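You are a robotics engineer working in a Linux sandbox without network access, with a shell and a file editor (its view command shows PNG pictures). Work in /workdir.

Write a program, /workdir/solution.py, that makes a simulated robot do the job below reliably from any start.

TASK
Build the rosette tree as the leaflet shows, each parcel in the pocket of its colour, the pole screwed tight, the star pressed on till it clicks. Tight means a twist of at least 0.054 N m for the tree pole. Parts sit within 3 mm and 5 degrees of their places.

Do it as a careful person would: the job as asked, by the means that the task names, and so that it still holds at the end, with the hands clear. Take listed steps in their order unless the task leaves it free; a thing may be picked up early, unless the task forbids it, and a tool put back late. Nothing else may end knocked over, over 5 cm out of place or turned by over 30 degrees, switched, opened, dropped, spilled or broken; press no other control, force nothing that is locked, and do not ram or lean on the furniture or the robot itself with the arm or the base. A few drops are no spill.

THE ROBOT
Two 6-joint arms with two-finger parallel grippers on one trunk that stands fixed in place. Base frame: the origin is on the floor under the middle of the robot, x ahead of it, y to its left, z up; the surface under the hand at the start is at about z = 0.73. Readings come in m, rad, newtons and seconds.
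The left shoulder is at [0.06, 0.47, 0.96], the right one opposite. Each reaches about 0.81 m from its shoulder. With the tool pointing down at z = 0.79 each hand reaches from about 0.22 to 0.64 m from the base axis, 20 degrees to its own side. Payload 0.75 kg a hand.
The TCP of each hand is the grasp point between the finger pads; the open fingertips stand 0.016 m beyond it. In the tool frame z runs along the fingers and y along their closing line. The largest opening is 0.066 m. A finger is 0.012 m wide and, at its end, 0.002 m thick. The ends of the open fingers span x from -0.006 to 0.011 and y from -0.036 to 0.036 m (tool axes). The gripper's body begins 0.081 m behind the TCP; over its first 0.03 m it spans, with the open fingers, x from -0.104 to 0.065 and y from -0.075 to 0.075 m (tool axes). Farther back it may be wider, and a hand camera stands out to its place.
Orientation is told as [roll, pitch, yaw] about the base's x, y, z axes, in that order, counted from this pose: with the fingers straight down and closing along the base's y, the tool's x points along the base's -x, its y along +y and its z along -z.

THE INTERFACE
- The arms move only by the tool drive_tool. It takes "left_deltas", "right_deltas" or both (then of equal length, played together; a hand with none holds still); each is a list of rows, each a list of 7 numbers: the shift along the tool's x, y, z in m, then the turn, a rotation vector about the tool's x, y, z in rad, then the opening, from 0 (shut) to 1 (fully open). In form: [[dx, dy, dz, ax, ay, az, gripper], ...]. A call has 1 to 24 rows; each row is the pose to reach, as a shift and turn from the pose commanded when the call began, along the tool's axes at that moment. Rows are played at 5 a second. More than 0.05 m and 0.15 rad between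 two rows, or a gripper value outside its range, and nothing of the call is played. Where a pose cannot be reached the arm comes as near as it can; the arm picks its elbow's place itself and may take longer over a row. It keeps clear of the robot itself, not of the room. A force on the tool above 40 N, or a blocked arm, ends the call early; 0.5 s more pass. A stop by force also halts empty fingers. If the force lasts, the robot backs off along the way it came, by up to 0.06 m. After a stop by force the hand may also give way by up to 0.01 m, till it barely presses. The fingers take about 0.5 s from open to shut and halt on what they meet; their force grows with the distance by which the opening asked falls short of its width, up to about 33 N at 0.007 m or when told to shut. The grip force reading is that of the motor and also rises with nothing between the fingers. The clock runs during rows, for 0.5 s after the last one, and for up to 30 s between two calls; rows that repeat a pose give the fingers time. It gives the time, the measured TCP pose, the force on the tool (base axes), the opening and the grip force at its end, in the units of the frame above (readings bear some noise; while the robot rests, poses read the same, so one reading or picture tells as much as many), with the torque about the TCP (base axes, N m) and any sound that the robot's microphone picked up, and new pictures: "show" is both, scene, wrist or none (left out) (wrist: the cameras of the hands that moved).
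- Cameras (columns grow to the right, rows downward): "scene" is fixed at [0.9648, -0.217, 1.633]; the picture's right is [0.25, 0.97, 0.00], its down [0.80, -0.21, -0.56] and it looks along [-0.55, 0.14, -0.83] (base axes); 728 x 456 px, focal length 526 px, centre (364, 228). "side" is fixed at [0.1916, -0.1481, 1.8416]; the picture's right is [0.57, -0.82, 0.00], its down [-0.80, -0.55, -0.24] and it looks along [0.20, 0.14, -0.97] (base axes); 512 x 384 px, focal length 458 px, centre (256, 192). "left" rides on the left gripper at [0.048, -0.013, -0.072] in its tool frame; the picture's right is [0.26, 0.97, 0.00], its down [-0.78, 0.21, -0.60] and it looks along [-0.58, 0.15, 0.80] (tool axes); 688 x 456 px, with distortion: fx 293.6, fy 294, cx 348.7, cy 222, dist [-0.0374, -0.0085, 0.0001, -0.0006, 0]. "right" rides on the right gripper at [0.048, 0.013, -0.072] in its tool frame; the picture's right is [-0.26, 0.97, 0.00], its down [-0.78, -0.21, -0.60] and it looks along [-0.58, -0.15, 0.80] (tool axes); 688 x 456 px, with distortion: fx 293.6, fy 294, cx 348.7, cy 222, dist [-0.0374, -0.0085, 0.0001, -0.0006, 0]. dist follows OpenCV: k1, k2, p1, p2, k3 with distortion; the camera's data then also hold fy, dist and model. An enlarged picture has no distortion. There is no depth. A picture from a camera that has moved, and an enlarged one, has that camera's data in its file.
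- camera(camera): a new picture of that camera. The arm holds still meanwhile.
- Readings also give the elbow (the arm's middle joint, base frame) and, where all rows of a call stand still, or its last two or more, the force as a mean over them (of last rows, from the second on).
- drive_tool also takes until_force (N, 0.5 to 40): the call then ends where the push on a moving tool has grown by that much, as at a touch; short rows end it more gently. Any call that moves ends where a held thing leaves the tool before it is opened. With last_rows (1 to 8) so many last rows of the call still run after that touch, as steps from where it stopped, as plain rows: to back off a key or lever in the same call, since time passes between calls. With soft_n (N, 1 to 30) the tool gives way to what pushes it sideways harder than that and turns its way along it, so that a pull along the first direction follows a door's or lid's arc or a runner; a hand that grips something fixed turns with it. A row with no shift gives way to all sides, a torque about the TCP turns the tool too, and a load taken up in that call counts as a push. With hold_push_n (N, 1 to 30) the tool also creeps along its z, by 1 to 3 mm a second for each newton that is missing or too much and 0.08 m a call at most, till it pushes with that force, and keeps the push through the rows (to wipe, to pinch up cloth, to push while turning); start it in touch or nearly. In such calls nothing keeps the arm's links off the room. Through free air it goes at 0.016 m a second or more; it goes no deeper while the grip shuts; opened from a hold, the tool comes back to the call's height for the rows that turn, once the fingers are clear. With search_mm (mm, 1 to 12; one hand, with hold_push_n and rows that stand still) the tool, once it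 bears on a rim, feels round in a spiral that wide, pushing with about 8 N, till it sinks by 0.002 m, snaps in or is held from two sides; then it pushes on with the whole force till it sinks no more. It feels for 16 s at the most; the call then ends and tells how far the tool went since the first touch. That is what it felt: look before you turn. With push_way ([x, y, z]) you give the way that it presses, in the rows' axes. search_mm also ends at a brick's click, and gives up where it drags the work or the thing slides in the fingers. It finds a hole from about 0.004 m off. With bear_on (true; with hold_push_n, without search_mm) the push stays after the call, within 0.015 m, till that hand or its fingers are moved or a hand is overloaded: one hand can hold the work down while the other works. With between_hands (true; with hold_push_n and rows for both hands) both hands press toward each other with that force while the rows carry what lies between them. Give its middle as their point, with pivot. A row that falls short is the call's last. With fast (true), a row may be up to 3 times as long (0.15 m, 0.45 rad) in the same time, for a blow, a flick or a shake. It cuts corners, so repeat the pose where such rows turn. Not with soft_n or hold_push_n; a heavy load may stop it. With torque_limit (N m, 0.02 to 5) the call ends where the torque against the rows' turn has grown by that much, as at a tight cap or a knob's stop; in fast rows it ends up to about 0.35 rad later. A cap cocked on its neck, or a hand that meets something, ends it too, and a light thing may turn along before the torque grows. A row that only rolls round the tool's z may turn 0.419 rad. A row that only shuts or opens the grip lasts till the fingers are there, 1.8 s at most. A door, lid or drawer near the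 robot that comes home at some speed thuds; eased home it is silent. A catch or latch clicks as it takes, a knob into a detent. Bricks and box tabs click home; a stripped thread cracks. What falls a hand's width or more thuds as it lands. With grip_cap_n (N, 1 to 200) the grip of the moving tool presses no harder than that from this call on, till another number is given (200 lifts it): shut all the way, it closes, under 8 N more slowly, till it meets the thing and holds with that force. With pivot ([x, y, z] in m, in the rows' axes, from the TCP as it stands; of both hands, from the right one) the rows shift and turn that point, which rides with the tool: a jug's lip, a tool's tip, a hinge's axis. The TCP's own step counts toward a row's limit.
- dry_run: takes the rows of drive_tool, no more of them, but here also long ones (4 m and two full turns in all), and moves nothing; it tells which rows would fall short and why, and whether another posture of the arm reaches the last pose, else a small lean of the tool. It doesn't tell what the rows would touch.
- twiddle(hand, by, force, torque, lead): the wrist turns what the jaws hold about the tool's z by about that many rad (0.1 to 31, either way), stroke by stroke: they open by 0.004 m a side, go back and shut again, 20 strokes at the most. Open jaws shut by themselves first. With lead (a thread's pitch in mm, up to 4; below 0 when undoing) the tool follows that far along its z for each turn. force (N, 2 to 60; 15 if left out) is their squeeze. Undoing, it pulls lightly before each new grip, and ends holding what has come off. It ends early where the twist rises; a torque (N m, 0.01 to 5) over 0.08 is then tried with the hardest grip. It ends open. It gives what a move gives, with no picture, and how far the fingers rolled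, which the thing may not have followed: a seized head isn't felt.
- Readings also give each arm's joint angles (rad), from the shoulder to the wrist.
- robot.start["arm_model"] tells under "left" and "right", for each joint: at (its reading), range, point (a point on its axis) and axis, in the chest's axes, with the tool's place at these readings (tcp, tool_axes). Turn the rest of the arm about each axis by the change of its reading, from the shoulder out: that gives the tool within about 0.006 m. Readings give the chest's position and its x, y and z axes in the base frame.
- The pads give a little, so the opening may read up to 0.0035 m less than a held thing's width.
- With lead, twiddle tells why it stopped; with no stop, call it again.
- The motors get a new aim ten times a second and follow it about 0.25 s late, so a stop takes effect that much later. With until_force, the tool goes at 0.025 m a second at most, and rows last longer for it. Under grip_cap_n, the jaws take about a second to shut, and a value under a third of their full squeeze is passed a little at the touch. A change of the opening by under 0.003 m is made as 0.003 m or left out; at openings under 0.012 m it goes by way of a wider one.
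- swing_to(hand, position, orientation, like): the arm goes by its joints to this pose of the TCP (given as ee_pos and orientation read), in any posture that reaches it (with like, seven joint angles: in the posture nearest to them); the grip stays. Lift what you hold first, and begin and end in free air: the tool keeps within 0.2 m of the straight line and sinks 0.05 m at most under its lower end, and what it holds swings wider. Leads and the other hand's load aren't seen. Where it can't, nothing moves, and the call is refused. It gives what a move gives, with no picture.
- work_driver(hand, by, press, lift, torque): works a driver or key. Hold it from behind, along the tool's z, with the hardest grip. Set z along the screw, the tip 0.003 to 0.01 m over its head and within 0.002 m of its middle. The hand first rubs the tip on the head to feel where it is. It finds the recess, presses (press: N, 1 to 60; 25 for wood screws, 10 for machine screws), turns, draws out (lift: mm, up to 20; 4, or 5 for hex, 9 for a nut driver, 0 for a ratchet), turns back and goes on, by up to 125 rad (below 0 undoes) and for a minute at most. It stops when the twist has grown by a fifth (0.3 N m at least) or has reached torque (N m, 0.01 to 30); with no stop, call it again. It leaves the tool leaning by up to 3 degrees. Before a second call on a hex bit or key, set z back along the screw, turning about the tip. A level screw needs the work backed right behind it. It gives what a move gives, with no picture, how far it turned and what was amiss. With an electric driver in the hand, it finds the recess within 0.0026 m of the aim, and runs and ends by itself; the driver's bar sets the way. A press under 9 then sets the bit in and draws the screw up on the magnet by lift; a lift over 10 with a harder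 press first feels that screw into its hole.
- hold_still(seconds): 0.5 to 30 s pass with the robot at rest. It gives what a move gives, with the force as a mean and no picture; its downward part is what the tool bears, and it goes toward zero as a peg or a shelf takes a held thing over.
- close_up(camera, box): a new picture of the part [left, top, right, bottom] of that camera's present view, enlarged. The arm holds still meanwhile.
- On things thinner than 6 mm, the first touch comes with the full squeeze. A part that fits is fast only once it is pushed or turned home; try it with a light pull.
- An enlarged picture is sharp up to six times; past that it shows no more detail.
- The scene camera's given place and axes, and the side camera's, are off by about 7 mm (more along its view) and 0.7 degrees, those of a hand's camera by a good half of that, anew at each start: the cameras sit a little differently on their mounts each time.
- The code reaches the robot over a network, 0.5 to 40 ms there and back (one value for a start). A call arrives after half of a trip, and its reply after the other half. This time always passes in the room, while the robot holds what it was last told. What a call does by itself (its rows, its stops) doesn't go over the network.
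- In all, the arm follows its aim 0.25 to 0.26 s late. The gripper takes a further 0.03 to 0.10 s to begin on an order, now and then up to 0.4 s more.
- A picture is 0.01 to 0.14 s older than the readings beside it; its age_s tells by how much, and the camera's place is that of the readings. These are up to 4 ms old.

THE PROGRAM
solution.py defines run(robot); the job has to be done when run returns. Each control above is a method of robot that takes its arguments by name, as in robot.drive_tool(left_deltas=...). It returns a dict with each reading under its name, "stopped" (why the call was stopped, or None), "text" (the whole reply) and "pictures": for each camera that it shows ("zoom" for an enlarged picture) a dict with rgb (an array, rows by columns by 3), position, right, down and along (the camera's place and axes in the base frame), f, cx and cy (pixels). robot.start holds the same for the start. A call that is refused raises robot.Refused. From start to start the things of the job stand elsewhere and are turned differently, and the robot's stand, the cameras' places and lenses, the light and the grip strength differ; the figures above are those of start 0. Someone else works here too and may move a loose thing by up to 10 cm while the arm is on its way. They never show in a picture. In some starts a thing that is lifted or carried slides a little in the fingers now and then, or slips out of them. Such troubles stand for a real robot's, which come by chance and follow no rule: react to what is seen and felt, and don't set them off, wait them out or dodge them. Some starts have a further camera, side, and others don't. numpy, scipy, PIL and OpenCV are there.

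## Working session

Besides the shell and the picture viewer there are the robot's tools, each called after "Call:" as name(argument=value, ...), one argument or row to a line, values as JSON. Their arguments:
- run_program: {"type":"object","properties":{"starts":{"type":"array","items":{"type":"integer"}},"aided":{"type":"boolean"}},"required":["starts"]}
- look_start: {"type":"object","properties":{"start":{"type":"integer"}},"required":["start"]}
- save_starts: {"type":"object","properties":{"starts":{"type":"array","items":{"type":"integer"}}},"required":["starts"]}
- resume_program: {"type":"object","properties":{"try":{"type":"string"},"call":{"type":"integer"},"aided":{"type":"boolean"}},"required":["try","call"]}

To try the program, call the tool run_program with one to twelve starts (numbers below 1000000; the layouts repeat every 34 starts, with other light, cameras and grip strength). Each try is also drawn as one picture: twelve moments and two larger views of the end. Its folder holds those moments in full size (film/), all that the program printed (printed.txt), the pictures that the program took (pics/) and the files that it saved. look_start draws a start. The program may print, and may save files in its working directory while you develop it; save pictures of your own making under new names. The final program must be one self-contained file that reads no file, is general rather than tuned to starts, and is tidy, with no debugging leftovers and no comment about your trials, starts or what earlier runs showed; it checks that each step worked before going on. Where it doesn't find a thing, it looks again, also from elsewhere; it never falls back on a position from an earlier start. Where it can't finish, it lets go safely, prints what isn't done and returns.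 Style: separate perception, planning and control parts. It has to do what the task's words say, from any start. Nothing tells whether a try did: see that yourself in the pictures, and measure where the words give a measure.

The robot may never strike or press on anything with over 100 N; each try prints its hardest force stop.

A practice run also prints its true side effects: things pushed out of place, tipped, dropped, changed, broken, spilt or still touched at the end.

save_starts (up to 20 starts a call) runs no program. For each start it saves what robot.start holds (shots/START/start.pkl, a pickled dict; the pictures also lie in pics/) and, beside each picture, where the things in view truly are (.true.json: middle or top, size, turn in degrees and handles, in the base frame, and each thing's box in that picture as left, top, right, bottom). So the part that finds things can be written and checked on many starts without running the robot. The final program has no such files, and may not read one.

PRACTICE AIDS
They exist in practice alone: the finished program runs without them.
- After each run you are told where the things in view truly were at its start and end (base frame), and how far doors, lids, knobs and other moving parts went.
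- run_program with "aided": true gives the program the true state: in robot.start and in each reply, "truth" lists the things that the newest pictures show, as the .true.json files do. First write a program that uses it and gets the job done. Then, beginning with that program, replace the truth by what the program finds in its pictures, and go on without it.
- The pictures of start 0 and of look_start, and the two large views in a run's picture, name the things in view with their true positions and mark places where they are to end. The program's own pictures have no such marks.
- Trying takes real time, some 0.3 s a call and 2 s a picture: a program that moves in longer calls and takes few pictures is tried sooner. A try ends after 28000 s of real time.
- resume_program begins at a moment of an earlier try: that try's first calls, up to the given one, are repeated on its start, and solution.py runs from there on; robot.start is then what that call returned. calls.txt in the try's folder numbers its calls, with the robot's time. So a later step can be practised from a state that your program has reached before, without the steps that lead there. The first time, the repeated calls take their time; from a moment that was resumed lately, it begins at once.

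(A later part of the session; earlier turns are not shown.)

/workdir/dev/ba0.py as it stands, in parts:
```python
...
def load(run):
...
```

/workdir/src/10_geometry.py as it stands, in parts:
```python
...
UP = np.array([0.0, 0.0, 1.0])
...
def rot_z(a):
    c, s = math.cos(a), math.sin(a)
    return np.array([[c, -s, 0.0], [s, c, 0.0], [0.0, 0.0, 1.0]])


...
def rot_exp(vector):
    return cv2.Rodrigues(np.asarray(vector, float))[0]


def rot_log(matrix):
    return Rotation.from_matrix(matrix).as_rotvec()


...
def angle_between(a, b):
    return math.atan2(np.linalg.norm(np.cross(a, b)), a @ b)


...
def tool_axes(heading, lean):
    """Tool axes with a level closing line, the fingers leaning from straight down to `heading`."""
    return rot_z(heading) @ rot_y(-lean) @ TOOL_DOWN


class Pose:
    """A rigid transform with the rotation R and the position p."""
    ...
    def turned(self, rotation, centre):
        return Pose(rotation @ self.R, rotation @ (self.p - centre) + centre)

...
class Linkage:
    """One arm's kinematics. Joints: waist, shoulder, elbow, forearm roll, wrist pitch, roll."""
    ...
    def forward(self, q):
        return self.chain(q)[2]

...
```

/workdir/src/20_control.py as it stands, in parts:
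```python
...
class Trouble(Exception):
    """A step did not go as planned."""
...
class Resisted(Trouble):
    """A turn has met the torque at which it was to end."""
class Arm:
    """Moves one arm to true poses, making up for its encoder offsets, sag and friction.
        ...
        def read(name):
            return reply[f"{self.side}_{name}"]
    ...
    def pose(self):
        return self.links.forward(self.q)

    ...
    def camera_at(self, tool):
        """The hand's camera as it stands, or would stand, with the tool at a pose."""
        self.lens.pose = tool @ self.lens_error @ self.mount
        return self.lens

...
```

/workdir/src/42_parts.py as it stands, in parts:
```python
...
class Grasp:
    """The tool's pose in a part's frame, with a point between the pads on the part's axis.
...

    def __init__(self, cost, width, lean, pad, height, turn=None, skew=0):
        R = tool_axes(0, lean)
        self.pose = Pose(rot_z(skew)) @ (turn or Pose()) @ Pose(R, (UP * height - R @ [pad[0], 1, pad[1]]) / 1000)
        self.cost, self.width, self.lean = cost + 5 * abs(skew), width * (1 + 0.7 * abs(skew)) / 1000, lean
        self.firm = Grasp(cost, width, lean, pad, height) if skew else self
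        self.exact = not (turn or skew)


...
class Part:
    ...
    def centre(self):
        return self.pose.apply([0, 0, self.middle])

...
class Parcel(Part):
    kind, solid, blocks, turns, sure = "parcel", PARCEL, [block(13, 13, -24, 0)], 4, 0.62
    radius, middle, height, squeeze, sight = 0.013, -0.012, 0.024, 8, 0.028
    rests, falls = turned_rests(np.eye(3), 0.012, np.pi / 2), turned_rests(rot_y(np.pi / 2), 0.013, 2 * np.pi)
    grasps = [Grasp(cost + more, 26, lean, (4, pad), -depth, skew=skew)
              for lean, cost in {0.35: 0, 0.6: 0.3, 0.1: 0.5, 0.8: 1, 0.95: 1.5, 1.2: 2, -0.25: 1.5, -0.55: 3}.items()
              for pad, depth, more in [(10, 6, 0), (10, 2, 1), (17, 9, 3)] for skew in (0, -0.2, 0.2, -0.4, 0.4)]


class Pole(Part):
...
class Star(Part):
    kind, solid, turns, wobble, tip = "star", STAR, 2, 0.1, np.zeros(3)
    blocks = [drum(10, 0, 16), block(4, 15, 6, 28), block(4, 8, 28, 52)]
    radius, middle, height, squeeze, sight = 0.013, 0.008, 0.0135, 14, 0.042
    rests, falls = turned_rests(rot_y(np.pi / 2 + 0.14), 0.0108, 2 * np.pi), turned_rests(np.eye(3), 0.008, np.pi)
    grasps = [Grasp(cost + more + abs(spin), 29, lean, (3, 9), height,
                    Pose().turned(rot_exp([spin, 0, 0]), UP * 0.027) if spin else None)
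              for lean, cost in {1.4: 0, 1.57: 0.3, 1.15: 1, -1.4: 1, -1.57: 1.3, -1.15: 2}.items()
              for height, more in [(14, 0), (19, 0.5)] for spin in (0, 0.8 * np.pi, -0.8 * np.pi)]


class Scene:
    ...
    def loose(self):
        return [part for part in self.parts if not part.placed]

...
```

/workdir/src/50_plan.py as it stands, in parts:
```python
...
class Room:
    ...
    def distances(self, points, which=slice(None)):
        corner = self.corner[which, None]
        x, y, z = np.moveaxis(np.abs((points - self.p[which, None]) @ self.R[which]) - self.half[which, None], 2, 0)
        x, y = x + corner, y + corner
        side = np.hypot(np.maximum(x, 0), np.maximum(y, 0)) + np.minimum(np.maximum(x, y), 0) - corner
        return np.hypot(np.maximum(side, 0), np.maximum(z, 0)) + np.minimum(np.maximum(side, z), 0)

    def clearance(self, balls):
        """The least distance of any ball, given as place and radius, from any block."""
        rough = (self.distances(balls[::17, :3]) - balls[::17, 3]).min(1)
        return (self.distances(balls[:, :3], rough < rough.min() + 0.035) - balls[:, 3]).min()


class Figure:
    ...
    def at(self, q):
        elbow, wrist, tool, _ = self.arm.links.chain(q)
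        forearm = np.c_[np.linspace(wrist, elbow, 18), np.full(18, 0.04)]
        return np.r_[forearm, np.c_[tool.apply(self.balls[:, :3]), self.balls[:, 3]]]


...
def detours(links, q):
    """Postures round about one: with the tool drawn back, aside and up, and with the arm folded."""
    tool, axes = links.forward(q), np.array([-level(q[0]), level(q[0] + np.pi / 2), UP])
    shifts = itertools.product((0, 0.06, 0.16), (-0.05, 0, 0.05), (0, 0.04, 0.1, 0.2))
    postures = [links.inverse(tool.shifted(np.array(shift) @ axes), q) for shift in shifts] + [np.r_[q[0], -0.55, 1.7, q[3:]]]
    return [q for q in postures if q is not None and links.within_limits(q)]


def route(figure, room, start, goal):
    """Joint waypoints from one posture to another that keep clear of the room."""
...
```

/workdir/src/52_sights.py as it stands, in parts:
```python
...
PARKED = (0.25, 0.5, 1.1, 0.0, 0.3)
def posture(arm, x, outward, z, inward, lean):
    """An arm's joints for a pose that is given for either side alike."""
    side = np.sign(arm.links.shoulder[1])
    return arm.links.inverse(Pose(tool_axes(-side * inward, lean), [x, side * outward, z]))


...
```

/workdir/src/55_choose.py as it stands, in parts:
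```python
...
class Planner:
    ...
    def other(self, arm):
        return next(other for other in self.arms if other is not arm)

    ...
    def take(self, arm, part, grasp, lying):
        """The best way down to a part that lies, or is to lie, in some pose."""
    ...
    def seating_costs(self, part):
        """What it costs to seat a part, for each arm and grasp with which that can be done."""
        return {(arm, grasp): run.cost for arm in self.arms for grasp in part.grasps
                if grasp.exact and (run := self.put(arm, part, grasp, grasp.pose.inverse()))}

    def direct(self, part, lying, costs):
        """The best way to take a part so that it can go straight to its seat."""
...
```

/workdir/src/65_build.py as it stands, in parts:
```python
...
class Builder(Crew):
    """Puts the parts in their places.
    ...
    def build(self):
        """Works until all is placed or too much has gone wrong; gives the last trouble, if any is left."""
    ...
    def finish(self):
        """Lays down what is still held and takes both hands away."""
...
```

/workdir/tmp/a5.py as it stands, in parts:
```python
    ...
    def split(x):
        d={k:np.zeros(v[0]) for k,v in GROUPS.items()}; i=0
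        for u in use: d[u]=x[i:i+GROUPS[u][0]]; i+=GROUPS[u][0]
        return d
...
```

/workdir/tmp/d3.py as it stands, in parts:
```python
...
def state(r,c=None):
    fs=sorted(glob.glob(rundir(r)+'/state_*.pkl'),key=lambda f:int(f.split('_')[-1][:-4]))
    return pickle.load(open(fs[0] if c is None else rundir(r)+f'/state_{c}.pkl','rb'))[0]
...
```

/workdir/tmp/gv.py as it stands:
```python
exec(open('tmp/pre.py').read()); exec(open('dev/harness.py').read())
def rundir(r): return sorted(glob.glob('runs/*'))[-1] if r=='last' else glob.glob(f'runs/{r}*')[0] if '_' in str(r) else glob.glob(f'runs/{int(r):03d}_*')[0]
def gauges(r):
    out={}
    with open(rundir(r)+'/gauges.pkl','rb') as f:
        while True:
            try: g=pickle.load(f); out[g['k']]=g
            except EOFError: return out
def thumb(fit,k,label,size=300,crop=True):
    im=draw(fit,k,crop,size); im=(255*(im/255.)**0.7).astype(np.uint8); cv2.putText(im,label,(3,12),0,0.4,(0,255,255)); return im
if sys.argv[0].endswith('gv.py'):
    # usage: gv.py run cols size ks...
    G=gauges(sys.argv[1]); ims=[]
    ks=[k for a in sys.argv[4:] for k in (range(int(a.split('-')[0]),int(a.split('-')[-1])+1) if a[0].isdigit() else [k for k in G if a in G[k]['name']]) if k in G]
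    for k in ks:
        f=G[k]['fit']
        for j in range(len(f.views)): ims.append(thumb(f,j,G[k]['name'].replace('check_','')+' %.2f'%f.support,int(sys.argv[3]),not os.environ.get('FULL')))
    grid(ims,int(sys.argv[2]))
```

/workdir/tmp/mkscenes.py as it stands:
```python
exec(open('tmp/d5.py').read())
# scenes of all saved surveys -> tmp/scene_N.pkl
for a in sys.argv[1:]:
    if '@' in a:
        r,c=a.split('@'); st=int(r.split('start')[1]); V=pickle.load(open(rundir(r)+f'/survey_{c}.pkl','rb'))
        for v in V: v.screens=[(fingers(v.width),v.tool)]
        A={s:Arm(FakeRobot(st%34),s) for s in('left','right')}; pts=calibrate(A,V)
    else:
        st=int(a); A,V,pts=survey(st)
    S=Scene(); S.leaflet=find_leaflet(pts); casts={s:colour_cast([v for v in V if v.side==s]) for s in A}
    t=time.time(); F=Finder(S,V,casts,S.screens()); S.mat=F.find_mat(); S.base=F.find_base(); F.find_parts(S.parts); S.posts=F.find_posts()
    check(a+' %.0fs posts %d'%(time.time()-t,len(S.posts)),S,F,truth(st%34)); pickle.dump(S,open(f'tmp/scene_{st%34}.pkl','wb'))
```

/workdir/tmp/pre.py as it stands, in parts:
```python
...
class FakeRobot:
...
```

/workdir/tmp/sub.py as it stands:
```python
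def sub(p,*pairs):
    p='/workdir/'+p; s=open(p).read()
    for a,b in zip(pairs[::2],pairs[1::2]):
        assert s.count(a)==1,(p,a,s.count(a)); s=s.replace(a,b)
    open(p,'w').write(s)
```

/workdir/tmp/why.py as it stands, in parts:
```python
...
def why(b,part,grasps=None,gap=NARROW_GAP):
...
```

```bash
cd /workdir && sed -i "s#glob.glob(f'runs/{r}\*')\[0\]#f'runs/{r}'#" tmp/gv.py && export OMP_NUM_THREADS=1 OPENBLAS_NUM_THREADS=1 && python3 tmp/mkscenes.py 041_start1@94 | cut -c1-200; cat > tmp/mock.py <<'E'
exec(open('tmp/d3.py').read())
cv2.setNumThreads(1)
# logic and planner dry run with a perfect robot
class MF:
    def __init__(s,pose,spread=None): s.pose=pose; s.support=0.9; s.spread=[.004]*6
def _move(a,q): a.motor=np.array(q); a.aim_joints=a.motor; a.aim=a.links.forward(a.motor); N[0]+=1
def _play(a,c,**o):
    _move(a,c[-1]); a.width=a.opening if a.opening else 0.02
    if 'torque_limit' in o: raise Resisted('x')
    a.sounds.append('snap')
Arm.play=_play; Arm.lag=lambda a,q,w:np.zeros(6)
def _aim(a,q): _move(a,q); return True
Arm.aim_at=_aim; Arm.interrupted=lambda a:False
def _look(a,*k): N[0]+=1; v=types.SimpleNamespace(screens=[],pose=a.camera_at(a.pose).pose,tool=a.pose); return v
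Arm.look=_look
gauge=lambda s,v,p,*a:MF(p); gauge_held=gauge_shown=gauge; gauge_gap=lambda *a:0.0
gauge_lying=lambda part,*a:MF(part.pose)
Builder.seek_in_seat=lambda s:None
Builder.survey=lambda s,parts:(_ for _ in ()).throw(KeyboardInterrupt())
_re=Builder.run_errand
def re_(b,e):
    out.append('%s%s:%s%.0f%s'%(e.part.name[:3],e.part.kind[:1],e.take.arm.side[0].upper(),e.cost,'*' if e.spot else '')); _re(b,e)
checkpoint=lambda *a:None; log=lambda *a:None
Builder.run_errand=re_
def _t(s,*a):
    Exception.__init__(s,*a)
    if not isinstance(s,Resisted): out.append('T<%s>'%a[0])
Trouble.__init__=_t
_ch=Builder.check_hovering
def ch(b,arm,run):
    w=b.planner.other(arm); S=[]
    _w=b.watch
    def watch(a,stops,*k): S.extend(stops); return _w(a,stops,*k)
    b.watch=watch
    try: _ch(b,arm,run)
    finally: del b.watch
    c=[w.camera_at(w.links.forward(q)).pose.p-b.scene.pole.pose.p for q in S]; h=np.cross(arm.pose.R[:,1],UP)
    W.append([round(np.degrees(angle_between(c[0]*[1,1,0],c[1]*[1,1,0])))]+[round(np.linalg.norm(x)*100) for x in c])
Builder.check_hovering=ch
for st in map(int,sys.argv[1:]):
    N=[0]; out=[]; W=[]; t=time.process_time()
    b=Builder(FakeRobot(st)); b.scene=b.planner.scene=pickle.load(open(f'tmp/scene_{st}.pkl','rb'))
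    for a in b.arms.values(): a.motor=posture(a,*PARKED); a.reply={'stopped':None}
    b.SETBACKS=4
    try: b.build(); b.finish()
    except KeyboardInterrupt: pass
    W=np.array(W or [[0,0,0]])
    print(st,'left',len(b.scene.loose()),'calls',N[0],'cpu %.0f'%(time.process_time()-t),'sep',W[:,0].min(),W[:,0].max(),'dist',W[:,1:].min(),W[:,1:].max(),' '.join(o for o in out if o[0]=='T' or o[-1]=='*' or float(o.split(':')[1][1:])>4),flush=True)
E
(python3 tmp/mock.py 8 0 > tmp/o1.txt 2>&1 & python3 tmp/mock.py 11 2 > tmp/o2.txt 2>&1; wait); cat tmp/o1.txt tmp/o2.txt | cut -c1-600
```

```text
041_start1@94 15s posts 1  1.61/0.11 red bead off 280 [520.5 -266.9 744.5] 0.30/0.03(L1.20) 1.60/0.15 0.43/0.04(L1.01) 1.77/0.15 0.15/0.03(L0.97) 1.55/0.04
Traceback (most recent call last):
  File "/workdir/tmp/mock.py", line 45, in <module>
    try: b.build(); b.finish()
         ~~~~~~~^^
  File "<string>", line 357, in build
  File "<string>", line 341, in step
  File "/workdir/tmp/mock.py", line 22, in re_
    out.append('%s%s:%s%.0f%s'%(e.part.name[:3],e.part.kind[:1],e.take.arm.side[0].upper(),e.cost,'*' if e.spot else '')); _re(b,e)
                                                                                                                           ~~~^^^^^
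  File "<string>", line 35, in g
  File "<string>", line 270, in run_errand
  File "<string>", line 125, in take
  File "<string>", line 36, in g
  File "<string>", line 46, in <lambda>
KeyError: 'left_grasp_force'
Traceback (most recent call last):
  File "/workdir/tmp/mock.py", line 45, in <module>
    try: b.build(); b.finish()
         ~~~~~~~^^
  File "<string>", line 357, in build
  File "<string>", line 341, in step
  File "/workdir/tmp/mock.py", line 22, in re_
    out.append('%s%s:%s%.0f%s'%(e.part.name[:3],e.part.kind[:1],e.take.arm.side[0].upper(),e.cost,'*' if e.spot else '')); _re(b,e)
                                                                                                                           ~~~^^^^^
  File "<string>", line 35, in g
  File "<string>", line 270, in run_errand
  File "<string>", line 125, in take
  File "<string>", line 36, in g
  File "<string>", line 46, in <lambda>
KeyError: 'right_grasp_force'
```

```bash
cd /workdir && sed -i "s/a.reply={'stopped':None}/a.reply={'stopped':None,a.side+'_grasp_force':0}/" tmp/mock.py && export OMP_NUM_THREADS=1 OPENBLAS_NUM_THREADS=1; (timeout 550 python3 tmp/mock.py 8 0 > tmp/o1.txt 2>&1 & timeout 550 python3 tmp/mock.py 11 2 > tmp/o2.txt 2>&1; wait); cat tmp/o1.txt tmp/o2.txt | cut -c1-600
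```

```text
8 left 17 calls 94 cpu 23 sep 0 0 dist 0 0 T<there is no way to bring the blue parcel>
0 left 0 calls 854 cpu 68 sep 56 85 dist 16 41 
11 left 0 calls 856 cpu 65 sep 70 86 dist 15 41 
2 left 0 calls 894 cpu 76 sep 42 85 dist 15 40 blup:R20*
```

```bash
cd /workdir && cat > tmp/q3.py <<'E'
exec(open('tmp/why.py').read())
b=state('041_start8',513)
for a in b.arms.values(): a.links=Linkage(FakeRobot(8).start['arm_model'][a.side],[0,0,.96])
p=b.scene.loose()[0]
G=[Grasp(0,26,lean,(4,pad),-d,skew=s) for lean in (0.6,0.7,0.8,0.95,1.2,1.35) for pad,d in ((10,6),(10,2),(17,9)) for s in (0,.2,-.2,.4,-.4)]
R=list(why(b,p,G)); print(len(R))
for r in sorted([r for r in R if r[4]<30],key=lambda r:-min(r[-1],r[-3]+3))[:22]: print(*r)
E
python3 tmp/q3.py
```

```text
53
right 0.8 False 49 4.0 0.58 own 3.8 wooden pole -4.3
right 0.8 False 49 4.8 0.58 own 3.8 wooden pole -4.3
right 0.8 False 49 3.3 0.58 own 3.8 wooden pole -4.4
right 0.8 False 49 4.0 0.58 own 3.8 wooden pole -4.4
right 0.95 False 49 2.4 0.563 own 3.8 wooden pole -6.4
right 0.95 False 49 2.8 0.563 own 3.8 wooden pole -6.4
right 0.95 False 60 2.4 0.57 own 4.2 red parcel -6.4
right 0.95 False 60 2.7 0.57 own 4.2 red parcel -6.4
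right 0.8 False 49 1.7 0.575 own 4.4 wooden pole -6.5
right 0.8 False 49 2.5 0.575 own 4.4 wooden pole -6.5
right 0.8 True 37 1.3 0.572 own 4.0 wooden pole -6.6
right 0.95 False 49 2.7 0.563 own 3.8 red parcel -6.6
right 0.95 False 49 3.2 0.563 own 3.8 red parcel -6.6
right 0.8 False 26 2.1 0.577 own 4.4 wooden pole -7.2
right 0.8 False 26 2.8 0.577 own 4.4 wooden pole -7.2
right 0.95 False 49 2.3 0.558 own 4.4 wooden pole -7.2
right 0.95 False 49 2.7 0.558 own 4.4 wooden pole -7.2
right 0.95 False 60 4.0 0.575 own 3.9 wooden pole -7.6
right 0.95 False 60 4.3 0.575 own 3.9 wooden pole -7.6
right 0.95 False 26 1.9 0.565 own 4.9 wooden pole -7.8
right 0.95 False 26 2.3 0.565 own 4.9 wooden pole -7.8
right 0.8 False 26 3.9 0.581 own 5.1 wooden pole -8.1
```

```bash
cd /workdir && export OMP_NUM_THREADS=1 OPENBLAS_NUM_THREADS=1; (timeout 570 python3 tmp/mock.py 1 3 4 5 6 7 > tmp/o1.txt 2>&1 & timeout 570 python3 tmp/mock.py 9 10 12 15 16 17 18 > tmp/o2.txt 2>&1; wait); cat tmp/o1.txt tmp/o2.txt | cut -c1-400
```

```text
1 left 0 calls 843 cpu 62 sep 29 85 dist 15 40 redp:R7
3 left 0 calls 873 cpu 68 sep 70 85 dist 15 40 
4 left 0 calls 941 cpu 76 sep 73 87 dist 20 40 brot:L4* giar:L5* redb:L4*
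5 left 0 calls 906 cpu 85 sep 42 86 dist 15 27 redb:R10* redp:R8*
6 left 15 calls 213 cpu 28 sep 0 0 dist 0 0 redb:R7* T<no free route for the right arm> T<no free route for the right arm> T<no free route for the right arm> T<no free route for the right arm> T<no free route for the right arm> T<no free route for the right arm> T<no free route for the right arm>
7 left 0 calls 895 cpu 47 sep 44 86 dist 20 40 brot:R5 giar:L5* redb:L4*
9 left 0 calls 849 cpu 61 sep 57 86 dist 15 41 
10 left 0 calls 873 cpu 70 sep 42 85 dist 15 33 gols:R10*
12 left 0 calls 891 cpu 65 sep 28 86 dist 15 40 redb:R8* brot:L5 giar:L5 redb:L4*
15 left 0 calls 846 cpu 59 sep 56 85 dist 15 41 
16 left 0 calls 852 cpu 64 sep 42 85 dist 15 33 
17 left 0 calls 883 cpu 63 sep 28 86 dist 16 40 redb:R6* giar:L5 redb:L4* gols:R7
18 left 17 calls 95 cpu 18 sep 0 0 dist 0 0 T<there is no way to bring the red parcel>
```

```bash
cd /workdir && cat > tmp/q5.py <<'E'
exec(open('tmp/why.py').read())
def mk(st):
    b=Builder(FakeRobot(st)); b.scene=b.planner.scene=pickle.load(open(f'tmp/scene_{st}.pkl','rb'))
    for a in b.arms.values(): a.motor=posture(a,*PARKED)
    return b
def show(b):
    S=b.scene; print('base',mm(S.base.p),'leaflet',mm(S.leaflet.p),'posts',[mm(p.p) for p in S.posts]); print('; '.join(p.name[:9]+mm(p.centre[:2]) for p in S.parts))
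if sys.argv[0].endswith('q5.py'):
    b=mk(18); show(b)
    for p in b.scene.parts[:4]:
        e=b.planner.direct(p,p.pose,b.planner.seating_costs(p)); print(p.name,mm(p.centre),deg(rot_log(p.pose.R)),e and e.cost)
        if not e:
            for r in sorted([r for r in why(b,p) if r[4]<30],key=lambda r:-min(r[-1],r[-3]+3))[:5]: print('   ',*r)
    show(mk(6))
E
python3 tmp/q5.py; python3 - <<'E'
import cv2,numpy as np
cv2.imwrite('/workdir/tmp/a.png',np.hstack([cv2.resize(cv2.imread(f'/workdir/shots/{i}/pics/000_side.png'),(640,480)) for i in (18,6)]))
E
```

```text
base [566.5 33.9 758.9] leaflet [702.4 32.2 739.0] posts ['[414.5 -124.9 746.9]']
blue parc[415.6 128.7]; blue parc[451.4 -46.1]; red parce[347.1 -71.2]; red parce[369.8 38.0]; wooden po[651.3 -68.2]; brown tru[621.3 143.6]; giant gre[715.6 340.0]; red bead[472.9 62.6]; huge crea[629.8 -309.1]; red bead[455.8 255.3]; large gre[534.7 -123.2]; red bead[367.4 -139.9]; medium cr[537.0 276.9]; red bead[416.4 299.9]; small gre[481.9 -341.4]; red bead[565.6 363.7]; little cr[431.3 442.1]; red bead[358.9 123.3]; tiny gree[391.6 -231.9]; gold star[454.5 -162.5]
blue parcel [415.6 128.7 749.1] [-0.0 -0.0 66.3] 1.4202929973148746
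blue parcel [451.4 -46.1 749.7] [0.0 0.0 40.1] 2.8006918286261304
red parcel [347.1 -71.2 749.9] [-0.0 0.0 91.7] 0.2923861585793066
red parcel [369.8 38.0 750.4] [0.0 0.0 32.6] 0.27232518317598914
base [527.4 -156.1 759.7] leaflet [663.0 -151.7 739.0] posts ['[378.6 -317.0 747.1]']
blue parc[384.8 -137.2]; blue parc[350.9 -200.3]; red parce[418.7 -199.8]; red parce[330.7 -129.5]; wooden po[613.6 -256.3]; brown tru[625.3 -52.7]; giant gre[614.6 178.0]; red bead[447.3 135.4]; huge crea[512.8 -474.4]; red bead[621.7 -108.2]; large gre[505.0 -327.1]; red bead[387.7 173.8]; medium cr[496.7 -5.9]; red bead[319.6 182.4]; small gre[399.4 -495.3]; red bead[397.4 -52.7]; little cr[462.8 217.3]; red bead[631.7 -335.5]; tiny gree[354.9 -407.7]; gold star[312.4 -349.4]
```

View /workdir/tmp/a.png

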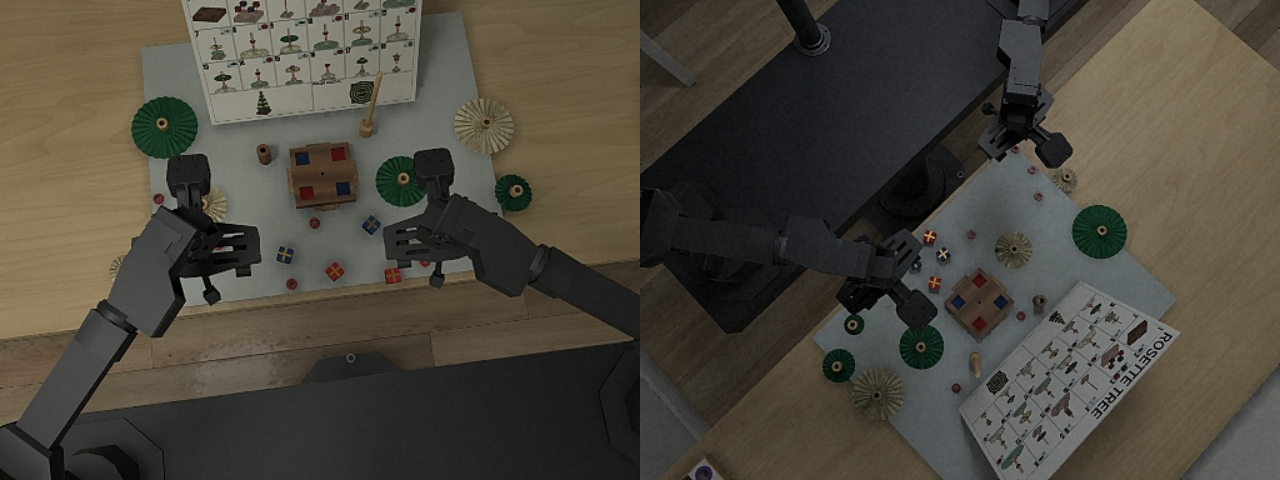

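```bash
cd /workdir && python3 - <<'E'
exec(open('tmp/sub.py').read())
sub('src/42_parts.py','''    def __init__(self, cost, width, lean, pad, height, turn=None, skew=0):
        R = tool_axes(0, lean)
        self.pose = Pose(rot_z(skew)) @ (turn or Pose()) @ Pose(R, (UP * height - R @ [pad[0], 1, pad[1]]) / 1000)
''','''    def __init__(self, cost, width, lean, pad, height, turn=Pose(), skew=0, exact=True):
        R = tool_axes(0, lean)
        self.pose = Pose(rot_z(skew)) @ turn @ Pose(R, (UP * height - R @ [pad[0], 1, pad[1]]) / 1000)
''','self.exact = not (turn or skew)','self.exact = exact and not skew',
'''                    Pose().turned(rot_exp([spin, 0, 0]), UP * 0.027) if spin else None)''','''                    Pose().turned(rot_exp([spin, 0, 0]), UP * 0.027), exact=not spin)''',
''' for skew in (0, -0.2, 0.2, -0.4, 0.4)]
''',''' for skew in (0, -0.2, 0.2, -0.4, 0.4)]
    grasps += [Grasp(7, 37, lean, (4, 10), -6, Pose(rot_z(np.pi / 4))) for lean in (0.35, 0.6, 0.7, 0.8, 0.95, 1.2)]
''')
E
cat >> tmp/mock.py <<'E'
E
sed -i 's/^for st in map(int,sys.argv\[1:\]):/_route=route\ndef route(f,room,s,g):\n    try: return _route(f,room,s,g)\n    except Trouble:\n        pickle.dump((b,f,room,s,g),open("tmp\/route.pkl","wb")); out.append("T"+traceback.extract_stack()[-3].name+traceback.extract_stack()[-4].name); raise\nfor st in map(int,sys.argv[1:]):/' tmp/mock.py
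export OMP_NUM_THREADS=1 OPENBLAS_NUM_THREADS=1; (timeout 570 python3 tmp/mock.py 6 > tmp/o1.txt 2>&1 & timeout 570 python3 tmp/mock.py 18 > tmp/o2.txt 2>&1; wait); cat tmp/o1.txt tmp/o2.txt | cut -c1-400
cat > tmp/q6.py <<'E'
exec(open('tmp/d3.py').read())
b,f,room,s,g=pickle.load(open('tmp/route.pkl','rb')); L=f.arm.links
for q in (s,g):
    t=L.forward(q); B=f.at(q); d=(room.distances(B[:,:3])-B[:,3]).min(1); k=d.argsort()[:3]
    print(q.round(2),mm(t.p),t.R[:,2].round(2),[(mm(room.p[i]),round(d[i]*1e3,1)) for i in k],len(detours(L,q)),[round(room.clearance(f.at(x))*1e3) for x in detours(L,q)])
print(f.arm.part and f.arm.part.name,[p.name for p in b.scene.parts if p.placed])
E
python3 tmp/q6.py
```

```text
6 left 15 calls 213 cpu 30 sep 0 0 dist 0 0 redb:R7* T<no free route for the right arm> Tthreaddeliver T<no free route for the right arm> Tthreaddeliver T<no free route for the right arm> Tthreaddeliver T<no free route for the right arm> Tthreaddeliver T<no free route for the right arm> Tput_downrecover T<no free route for the right arm> Tput_downfinish T<no free route for the right arm> Tparkfini
18 left 0 calls 854 cpu 63 sep 43 85 dist 20 41 redp:R9
[ 0.72  0.93  1.08 -0.87  0.38  1.06] [621.7 -55.2 845.2] [ 0.75  0.27 -0.61] [('[527.9 -156.2 871.4]', np.float64(11.7)), ('[790.5 -150.5 858.5]', np.float64(49.6)), ('[527.3 -156.1 744.7]', np.float64(58.3))] 37 [-21, -14, 8, 60, 12, 13, 14, 75, 26, 26, 26, 82, -7, -6, -7, 45, -8, -7, -5, 62, 5, 5, 10, 76, 11, 13, 13, 23, 5, 5, 6, 10, 21, 46, 47, 50, 362]
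[-0.23 -0.74  2.08  0.07  1.51 -0.22] [250.0 -500.0 1100.0] [ 0.3   0.   -0.96] [('[-110.0 0.0 695.0]', np.float64(210.8)), ('[576.0 -152.5 637.7]', np.float64(319.6)), ('[600.0 0.0 628.7]', np.float64(321.9))] 20 [209, 248, 308, 211, 250, 309, 214, 252, 311, 206, 246, 306, 206, 246, 306, 206, 246, 306, 206, 321]
brown trunk ['blue parcel', 'blue parcel', 'red parcel', 'red parcel', 'wooden pole']
```

```bash
cd /workdir && ls && wc -l src/*.py dev/* && cat dev/harness.py && cat dev/build.sh && nproc && free -m
```

```text
__pycache__
data
dev
pics
runs
shots
solution.py
src
start0
tmp
    18 src/00_header.py
   147 src/10_geometry.py
   165 src/15_shapes.py
   236 src/20_control.py
   142 src/30_views.py
   134 src/35_fit.py
   105 src/40_map.py
   227 src/42_parts.py
   159 src/45_finder.py
    77 src/47_gauge.py
   118 src/50_plan.py
    65 src/52_sights.py
   172 src/55_choose.py
   168 src/60_crew.py
   379 src/65_build.py
    83 dev/ba0.py
    47 dev/base0.py
    10 dev/build.sh
    24 dev/devtools.py
    23 dev/e1.py
    17 dev/e10.py
    36 dev/e11.py
    43 dev/e12.py
    26 dev/e13.py
    35 dev/e14.py
    59 dev/e15.py
    46 dev/e16.py
    45 dev/e17.py
    32 dev/e2.py
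    15 dev/e3.py
    55 dev/e4.py
    18 dev/e5.py
    30 dev/e6.py
    16 dev/e7.py
    14 dev/e8.py
    47 dev/e9.py
    76 dev/harness.py
    19 dev/ik0.py
    29 dev/kin0.py
    19 dev/plot.py
     4 dev/resume.sh
    16 dev/s1.py
    23 dev/s2.py
    24 dev/t1.py
    20 dev/t2.py
    37 dev/x5.py
  3300 total
import types, traceback
SOL=types.ModuleType('sol'); sys.modules['sol']=SOL
for _n,_c in list(globals().items()):
    if isinstance(_c,type) and _c.__module__ in(__name__,'builtins','sol') and _n[0].isupper(): _c.__module__='sol'; setattr(SOL,_n,_c)
def _vget(s):
    d=dict(s.__dict__); d['rgb']=cv2.imencode('.jpg',s.rgb,[cv2.IMWRITE_JPEG_QUALITY,96,cv2.IMWRITE_JPEG_SAMPLING_FACTOR,cv2.IMWRITE_JPEG_SAMPLING_FACTOR_444])[1]; return d
def _vset(s,d): s.__dict__.update(d); s.rgb=cv2.imdecode(d['rgb'],1)
View.__getstate__=_vget; View.__setstate__=_vset
Arm.__getstate__=lambda s:{k:v for k,v in s.__dict__.items() if k not in('robot','reply')}
MAXT=5; MAXTIME=4500
class DEV: troubles=0; robot=None; builder=None; t0=time.time(); n0=0; k=0
def ncall(): return DEV.n0+(DEV.robot.n if DEV.robot else 0)
def log(*a):
    with open('log.txt','a') as o: print('#%d %.0fs'%(ncall(),time.time()-DEV.t0),*a,file=o)
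def mm(v): return '['+' '.join('%.1f'%x for x in np.array(v)*1e3)+']'
def deg(v): return '['+' '.join('%.1f'%x for x in np.degrees(v))+']'
def solid_name(s):
    for n in 'POLE_HEEL BEAD TRUNK POLE POLE_TOP POLE_FOOT PARCEL BASE STAR CUP'.split():
        if globals()[n].quads.shape==s.quads.shape and np.allclose(globals()[n].quads,s.quads): return n
    return 'ROSETTE'
def watch_gauge(f):
    def g(solid,views,pose,*a,**k):
        fit=f(solid,views,pose,*a,**k)
        if DEV.robot:
            DEV.k+=1; who=sys._getframe(1).f_code.co_name; name=f'g{DEV.k} {who} {solid_name(solid)}'
            log('  ',name,'n%d sup %.2f'%(len(fit.views),fit.support),'d',mm(fit.pose.p-pose.p),deg(rot_log(fit.pose.R@pose.R.T)))
            with open('gauges.pkl','ab') as o: pickle.dump(dict(k=DEV.k,name=name,fit=fit,f=f.__name__,pose=pose,a=a,kw=k),o)
        return fit
    return g
gauge=watch_gauge(gauge); gauge_held=watch_gauge(gauge_held)
def wrap_method(cls,name,before=None,after=None):
    f=getattr(cls,name)
    def g(s,*a,**k):
        if before: before(s,*a,**k)
        r=f(s,*a,**k)
        if after: after(s,r,*a,**k)
        return r
    setattr(cls,name,g)
def checkpoint(b,*a):
    pickle.dump((b,ncall(),DEV.k),open(f'state_{ncall()}.pkl','wb'))
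def _errand(b,e):
    if time.time()-DEV.t0>MAXTIME: raise KeyboardInterrupt
    DEV.builder=b; checkpoint(b); r=e.take; log('ERRAND',e.part.name,r.arm.side,'lean',r.grasp.lean,'cost %.1f'%e.cost,'at',mm(e.part.centre),'spot '+mm(e.spot.p) if e.spot else '')
wrap_method(Builder,'run_errand',_errand)
wrap_method(Arm,'nudge',None,lambda s,r,*a,**k:log('      nudge',mm(r),'F',s.force))
wrap_method(Arm,'grip',None,lambda s,r,o,*a,**k:o==0 and log('   grip',s.width,s.reply[s.side+'_grasp_force']))
wrap_method(Arm,'press',None,lambda s,r,rest,f:log('   press',f,mm(s.pose.p-s.links.forward(rest+s.offsets).p),s.force,s.sounds))
wrap_method(Builder,'pole_gap',None,lambda s,r,*a:log('   GAP %.2f'%(r*1e3)))
def _finder(s,scene,views,*a):
    if DEV.robot: pickle.dump(views,open(f'survey_{ncall()}.pkl','wb'))
wrap_method(Finder,'__init__',_finder)
wrap_method(Finder,'find_parts',None,lambda s,r,*a:DEV.robot and log('SURVEY missing:',[p.name for p in s.scene.loose() if not p.pose]))
_ti=Trouble.__init__
def _trouble(s,*a):
    _ti(s,*a)
    if DEV.robot and isinstance(s,Resisted): log('resisted')
    elif DEV.robot:
        log('TROUBLE',*a); print('#%d'%ncall(),'T:',str(a[0])[:110]); DEV.troubles+=1
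        if DEV.troubles>=MAXT and type(s).__name__!='Resisted': raise KeyboardInterrupt
Trouble.__init__=_trouble
RESUME=None
_run=run
def run(robot):
    DEV.robot=robot=Rec(robot)
    try:
        if RESUME:
            b,DEV.n0,DEV.k=pickle.load(open(RESUME,'rb')); robot.n0=DEV.n0
            for arm in b.arms.values():
                rested=arm.rested; arm.robot=robot; arm.note(robot.start) if arm.side+'_ee_pos' in robot.start else None; arm.rested=rested
            b.scene.__dict__.setdefault('refuted',[])
            DEV.builder=b; t=b.build(); b.finish(); print('left',[p.name for p in b.scene.loose()],t)
        else: _run(robot)
    except (Exception,KeyboardInterrupt):
        if DEV.builder: checkpoint(DEV.builder)
        log(traceback.format_exc()); print('ABORT' if 'KeyboardInterrupt' in traceback.format_exc() else traceback.format_exc()[-700:])
    log('END'); print('calls',ncall(),'real %.0fs'%(time.time()-DEV.t0))
#!/bin/bash
# usage: build.sh [dev files...]
cd /workdir
python3 - "$@" <<'P'
import glob,sys
parts=[open(f).read().strip('\n') for f in sorted(glob.glob('src/*.py'))]
if len(sys.argv)>1: parts+=[open('dev/devtools.py').read()]+[open(f).read() for f in sys.argv[1:]]
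open('solution.py','w').write('\n\n\n'.join(parts)+'\n')
P
python3 -m py_compile solution.py
2
               total        used        free      shared  buff/cache   available
Mem:            3984         374        3403          13         437        3610
Swap:              0           0           0
```

```bash
cd /workdir && cat src/50_plan.py
```

```text
# =============================================================================================
# Planning: free room and routes
# =============================================================================================

class Room:
    """Blocks to keep clear of, each given with its frame."""

    def __init__(self, blocks):
        poses = [frame @ middle for frame, (middle, _, _) in blocks]
        self.R, self.p = np.array([pose.R for pose in poses]), np.array([pose.p for pose in poses])
        self.half, self.corner = (np.array([shape[k] for _, shape in blocks]) for k in (1, 2))

    def distances(self, points, which=slice(None)):
        corner = self.corner[which, None]
        x, y, z = np.moveaxis(np.abs((points - self.p[which, None]) @ self.R[which]) - self.half[which, None], 2, 0)
        x, y = x + corner, y + corner
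        side = np.hypot(np.maximum(x, 0), np.maximum(y, 0)) + np.minimum(np.maximum(x, y), 0) - corner
        return np.hypot(np.maximum(side, 0), np.maximum(z, 0)) + np.minimum(np.maximum(side, z), 0)

    def clearance(self, balls):
        """The least distance of any ball, given as place and radius, from any block."""
        rough = (self.distances(balls[::17, :3]) - balls[::17, 3]).min(1)
        return (self.distances(balls[:, :3], rough < rough.min() + 0.035) - balls[:, 3]).min()


class Figure:
    """An arm's hand at some opening, with its load, as balls that grow with their distance from the fingertips."""

    def __init__(self, arm, opening, loaded=False):
        self.arm = arm
        points = [arm.body, fingers(opening).cloud(0.006)]
        if loaded and arm.part:
            points.append(arm.hold.apply(arm.part.solid.cloud(0.009)))
        points = np.concatenate(points)
        self.balls = np.c_[points, 0.035 * np.maximum(np.linalg.norm(points - [0, 0, 0.012], axis=1) - 0.025, 0)]

    def at(self, q):
        elbow, wrist, tool, _ = self.arm.links.chain(q)
        forearm = np.c_[np.linspace(wrist, elbow, 18), np.full(18, 0.04)]
        return np.r_[forearm, np.c_[tool.apply(self.balls[:, :3]), self.balls[:, 3]]]


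def arm_blocks(arm, q):
    """An arm as an obstacle for the other one."""
    elbow, wrist, tool, _ = arm.links.chain(q)
    return [(tool, block(35, 60, -75, 17, 25)), (tool @ Pose(None, [-0.024, 0, 0]), block(90, 75, -230, -70, 30)),
            (Pose(rot_between(UP, unit(elbow - wrist)), wrist), drum(45, -30, 330))]


def joint_runs(links, poses):
    """The joint angles along some poses, for each posture of the wrist that gets through them all."""
    for roll in (0.0, np.pi):
        run = [np.full(6, roll)]
        for pose in poses:
            run.append(links.inverse(pose, run[-1]))
            if run[-1] is None:
                return
        run = np.array(run[1:])
        if links.within_limits(run) and (np.abs(np.diff(run, axis=0)) < 1).all():
            yield run


def posture_cost(links, run):
    """Grows as the arm nears its full stretch, the shoulder its stop or the wrist its straight pose."""
    stretch = np.linalg.norm(np.array([links.chain(q)[1] for q in run]) - links.shoulder, axis=1).max()
    bend = np.abs(run[:, 4]).min() * (np.ptp(np.sign(run[:, 4])) == 0)
    if stretch > 0.598 or bend < 0.12:
        return np.inf
    strains = np.array([(stretch - 0.56) / 0.022, (0.5 - bend) / 0.2, (run[:, 1].max() - links.limits[1, 1]) / 0.04 + 2])
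    return (np.maximum(strains, 0) ** 2).sum() + 0.05 * (run[0, 3] ** 2 + run[0, 5] ** 2)


def detours(links, q):
    """Postures round about one: with the tool drawn back, aside and up, and with the arm folded."""
    tool, axes = links.forward(q), np.array([-level(q[0]), level(q[0] + np.pi / 2), UP])
    shifts = itertools.product((0, 0.06, 0.16), (-0.05, 0, 0.05), (0, 0.04, 0.1, 0.2))
    postures = [links.inverse(tool.shifted(np.array(shift) @ axes), q) for shift in shifts] + [np.r_[q[0], -0.55, 1.7, q[3:]]]
    return [q for q in postures if q is not None and links.within_limits(q)]


def route(figure, room, start, goal):
    """Joint waypoints from one posture to another that keep clear of the room."""
    links, lever, margin = figure.arm.links, np.array([0.6, 0.6, 0.45, 0.2, 0.3, 0.13]), 0.02
    ends = [(q, room.clearance(figure.at(q))) for q in (start, goal)]

    def length(a, b):
        return np.linalg.norm((b - a) * lever, axis=-1)

    def spare(q):
        need = min(margin, *(min(clear, 0.7 * clear) - 0.001 + 0.12 * length(q, end) for end, clear in ends))
        return room.clearance(figure.at(q)) - need

    def free(a, b):
        gone, whole = 0.0, length(a, b)
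        while gone < whole:
            left = spare(a + (b - a) * gone / whole)
            if left < 0:
                return False
            gone += max(0.006, 0.6 * left)
        return True

    if free(start, goal):
        return [goal]
    stops = np.array([start, goal] + [q for q in detours(links, start) + detours(links, goal) if spare(q) > 0])
    costs, tried = length(stops[:, None], stops) + 0.05, set()
    while True:
        total, before = dijkstra(costs, indices=1, return_predecessors=True)
        if np.isinf(total[0]):
            raise Trouble(f"no free route for the {figure.arm.side} arm")
        way = [0]
        while way[-1] != 1:
            way.append(before[way[-1]])
        for i, j in set(zip(way, way[1:])) - tried:
            tried.add((i, j))
            if not free(stops[i], stops[j]):
                costs[i, j] = costs[j, i] = np.inf
        if np.isfinite(costs[way[:-1], way[1:]]).all():
            return stops[way[1:]]
```

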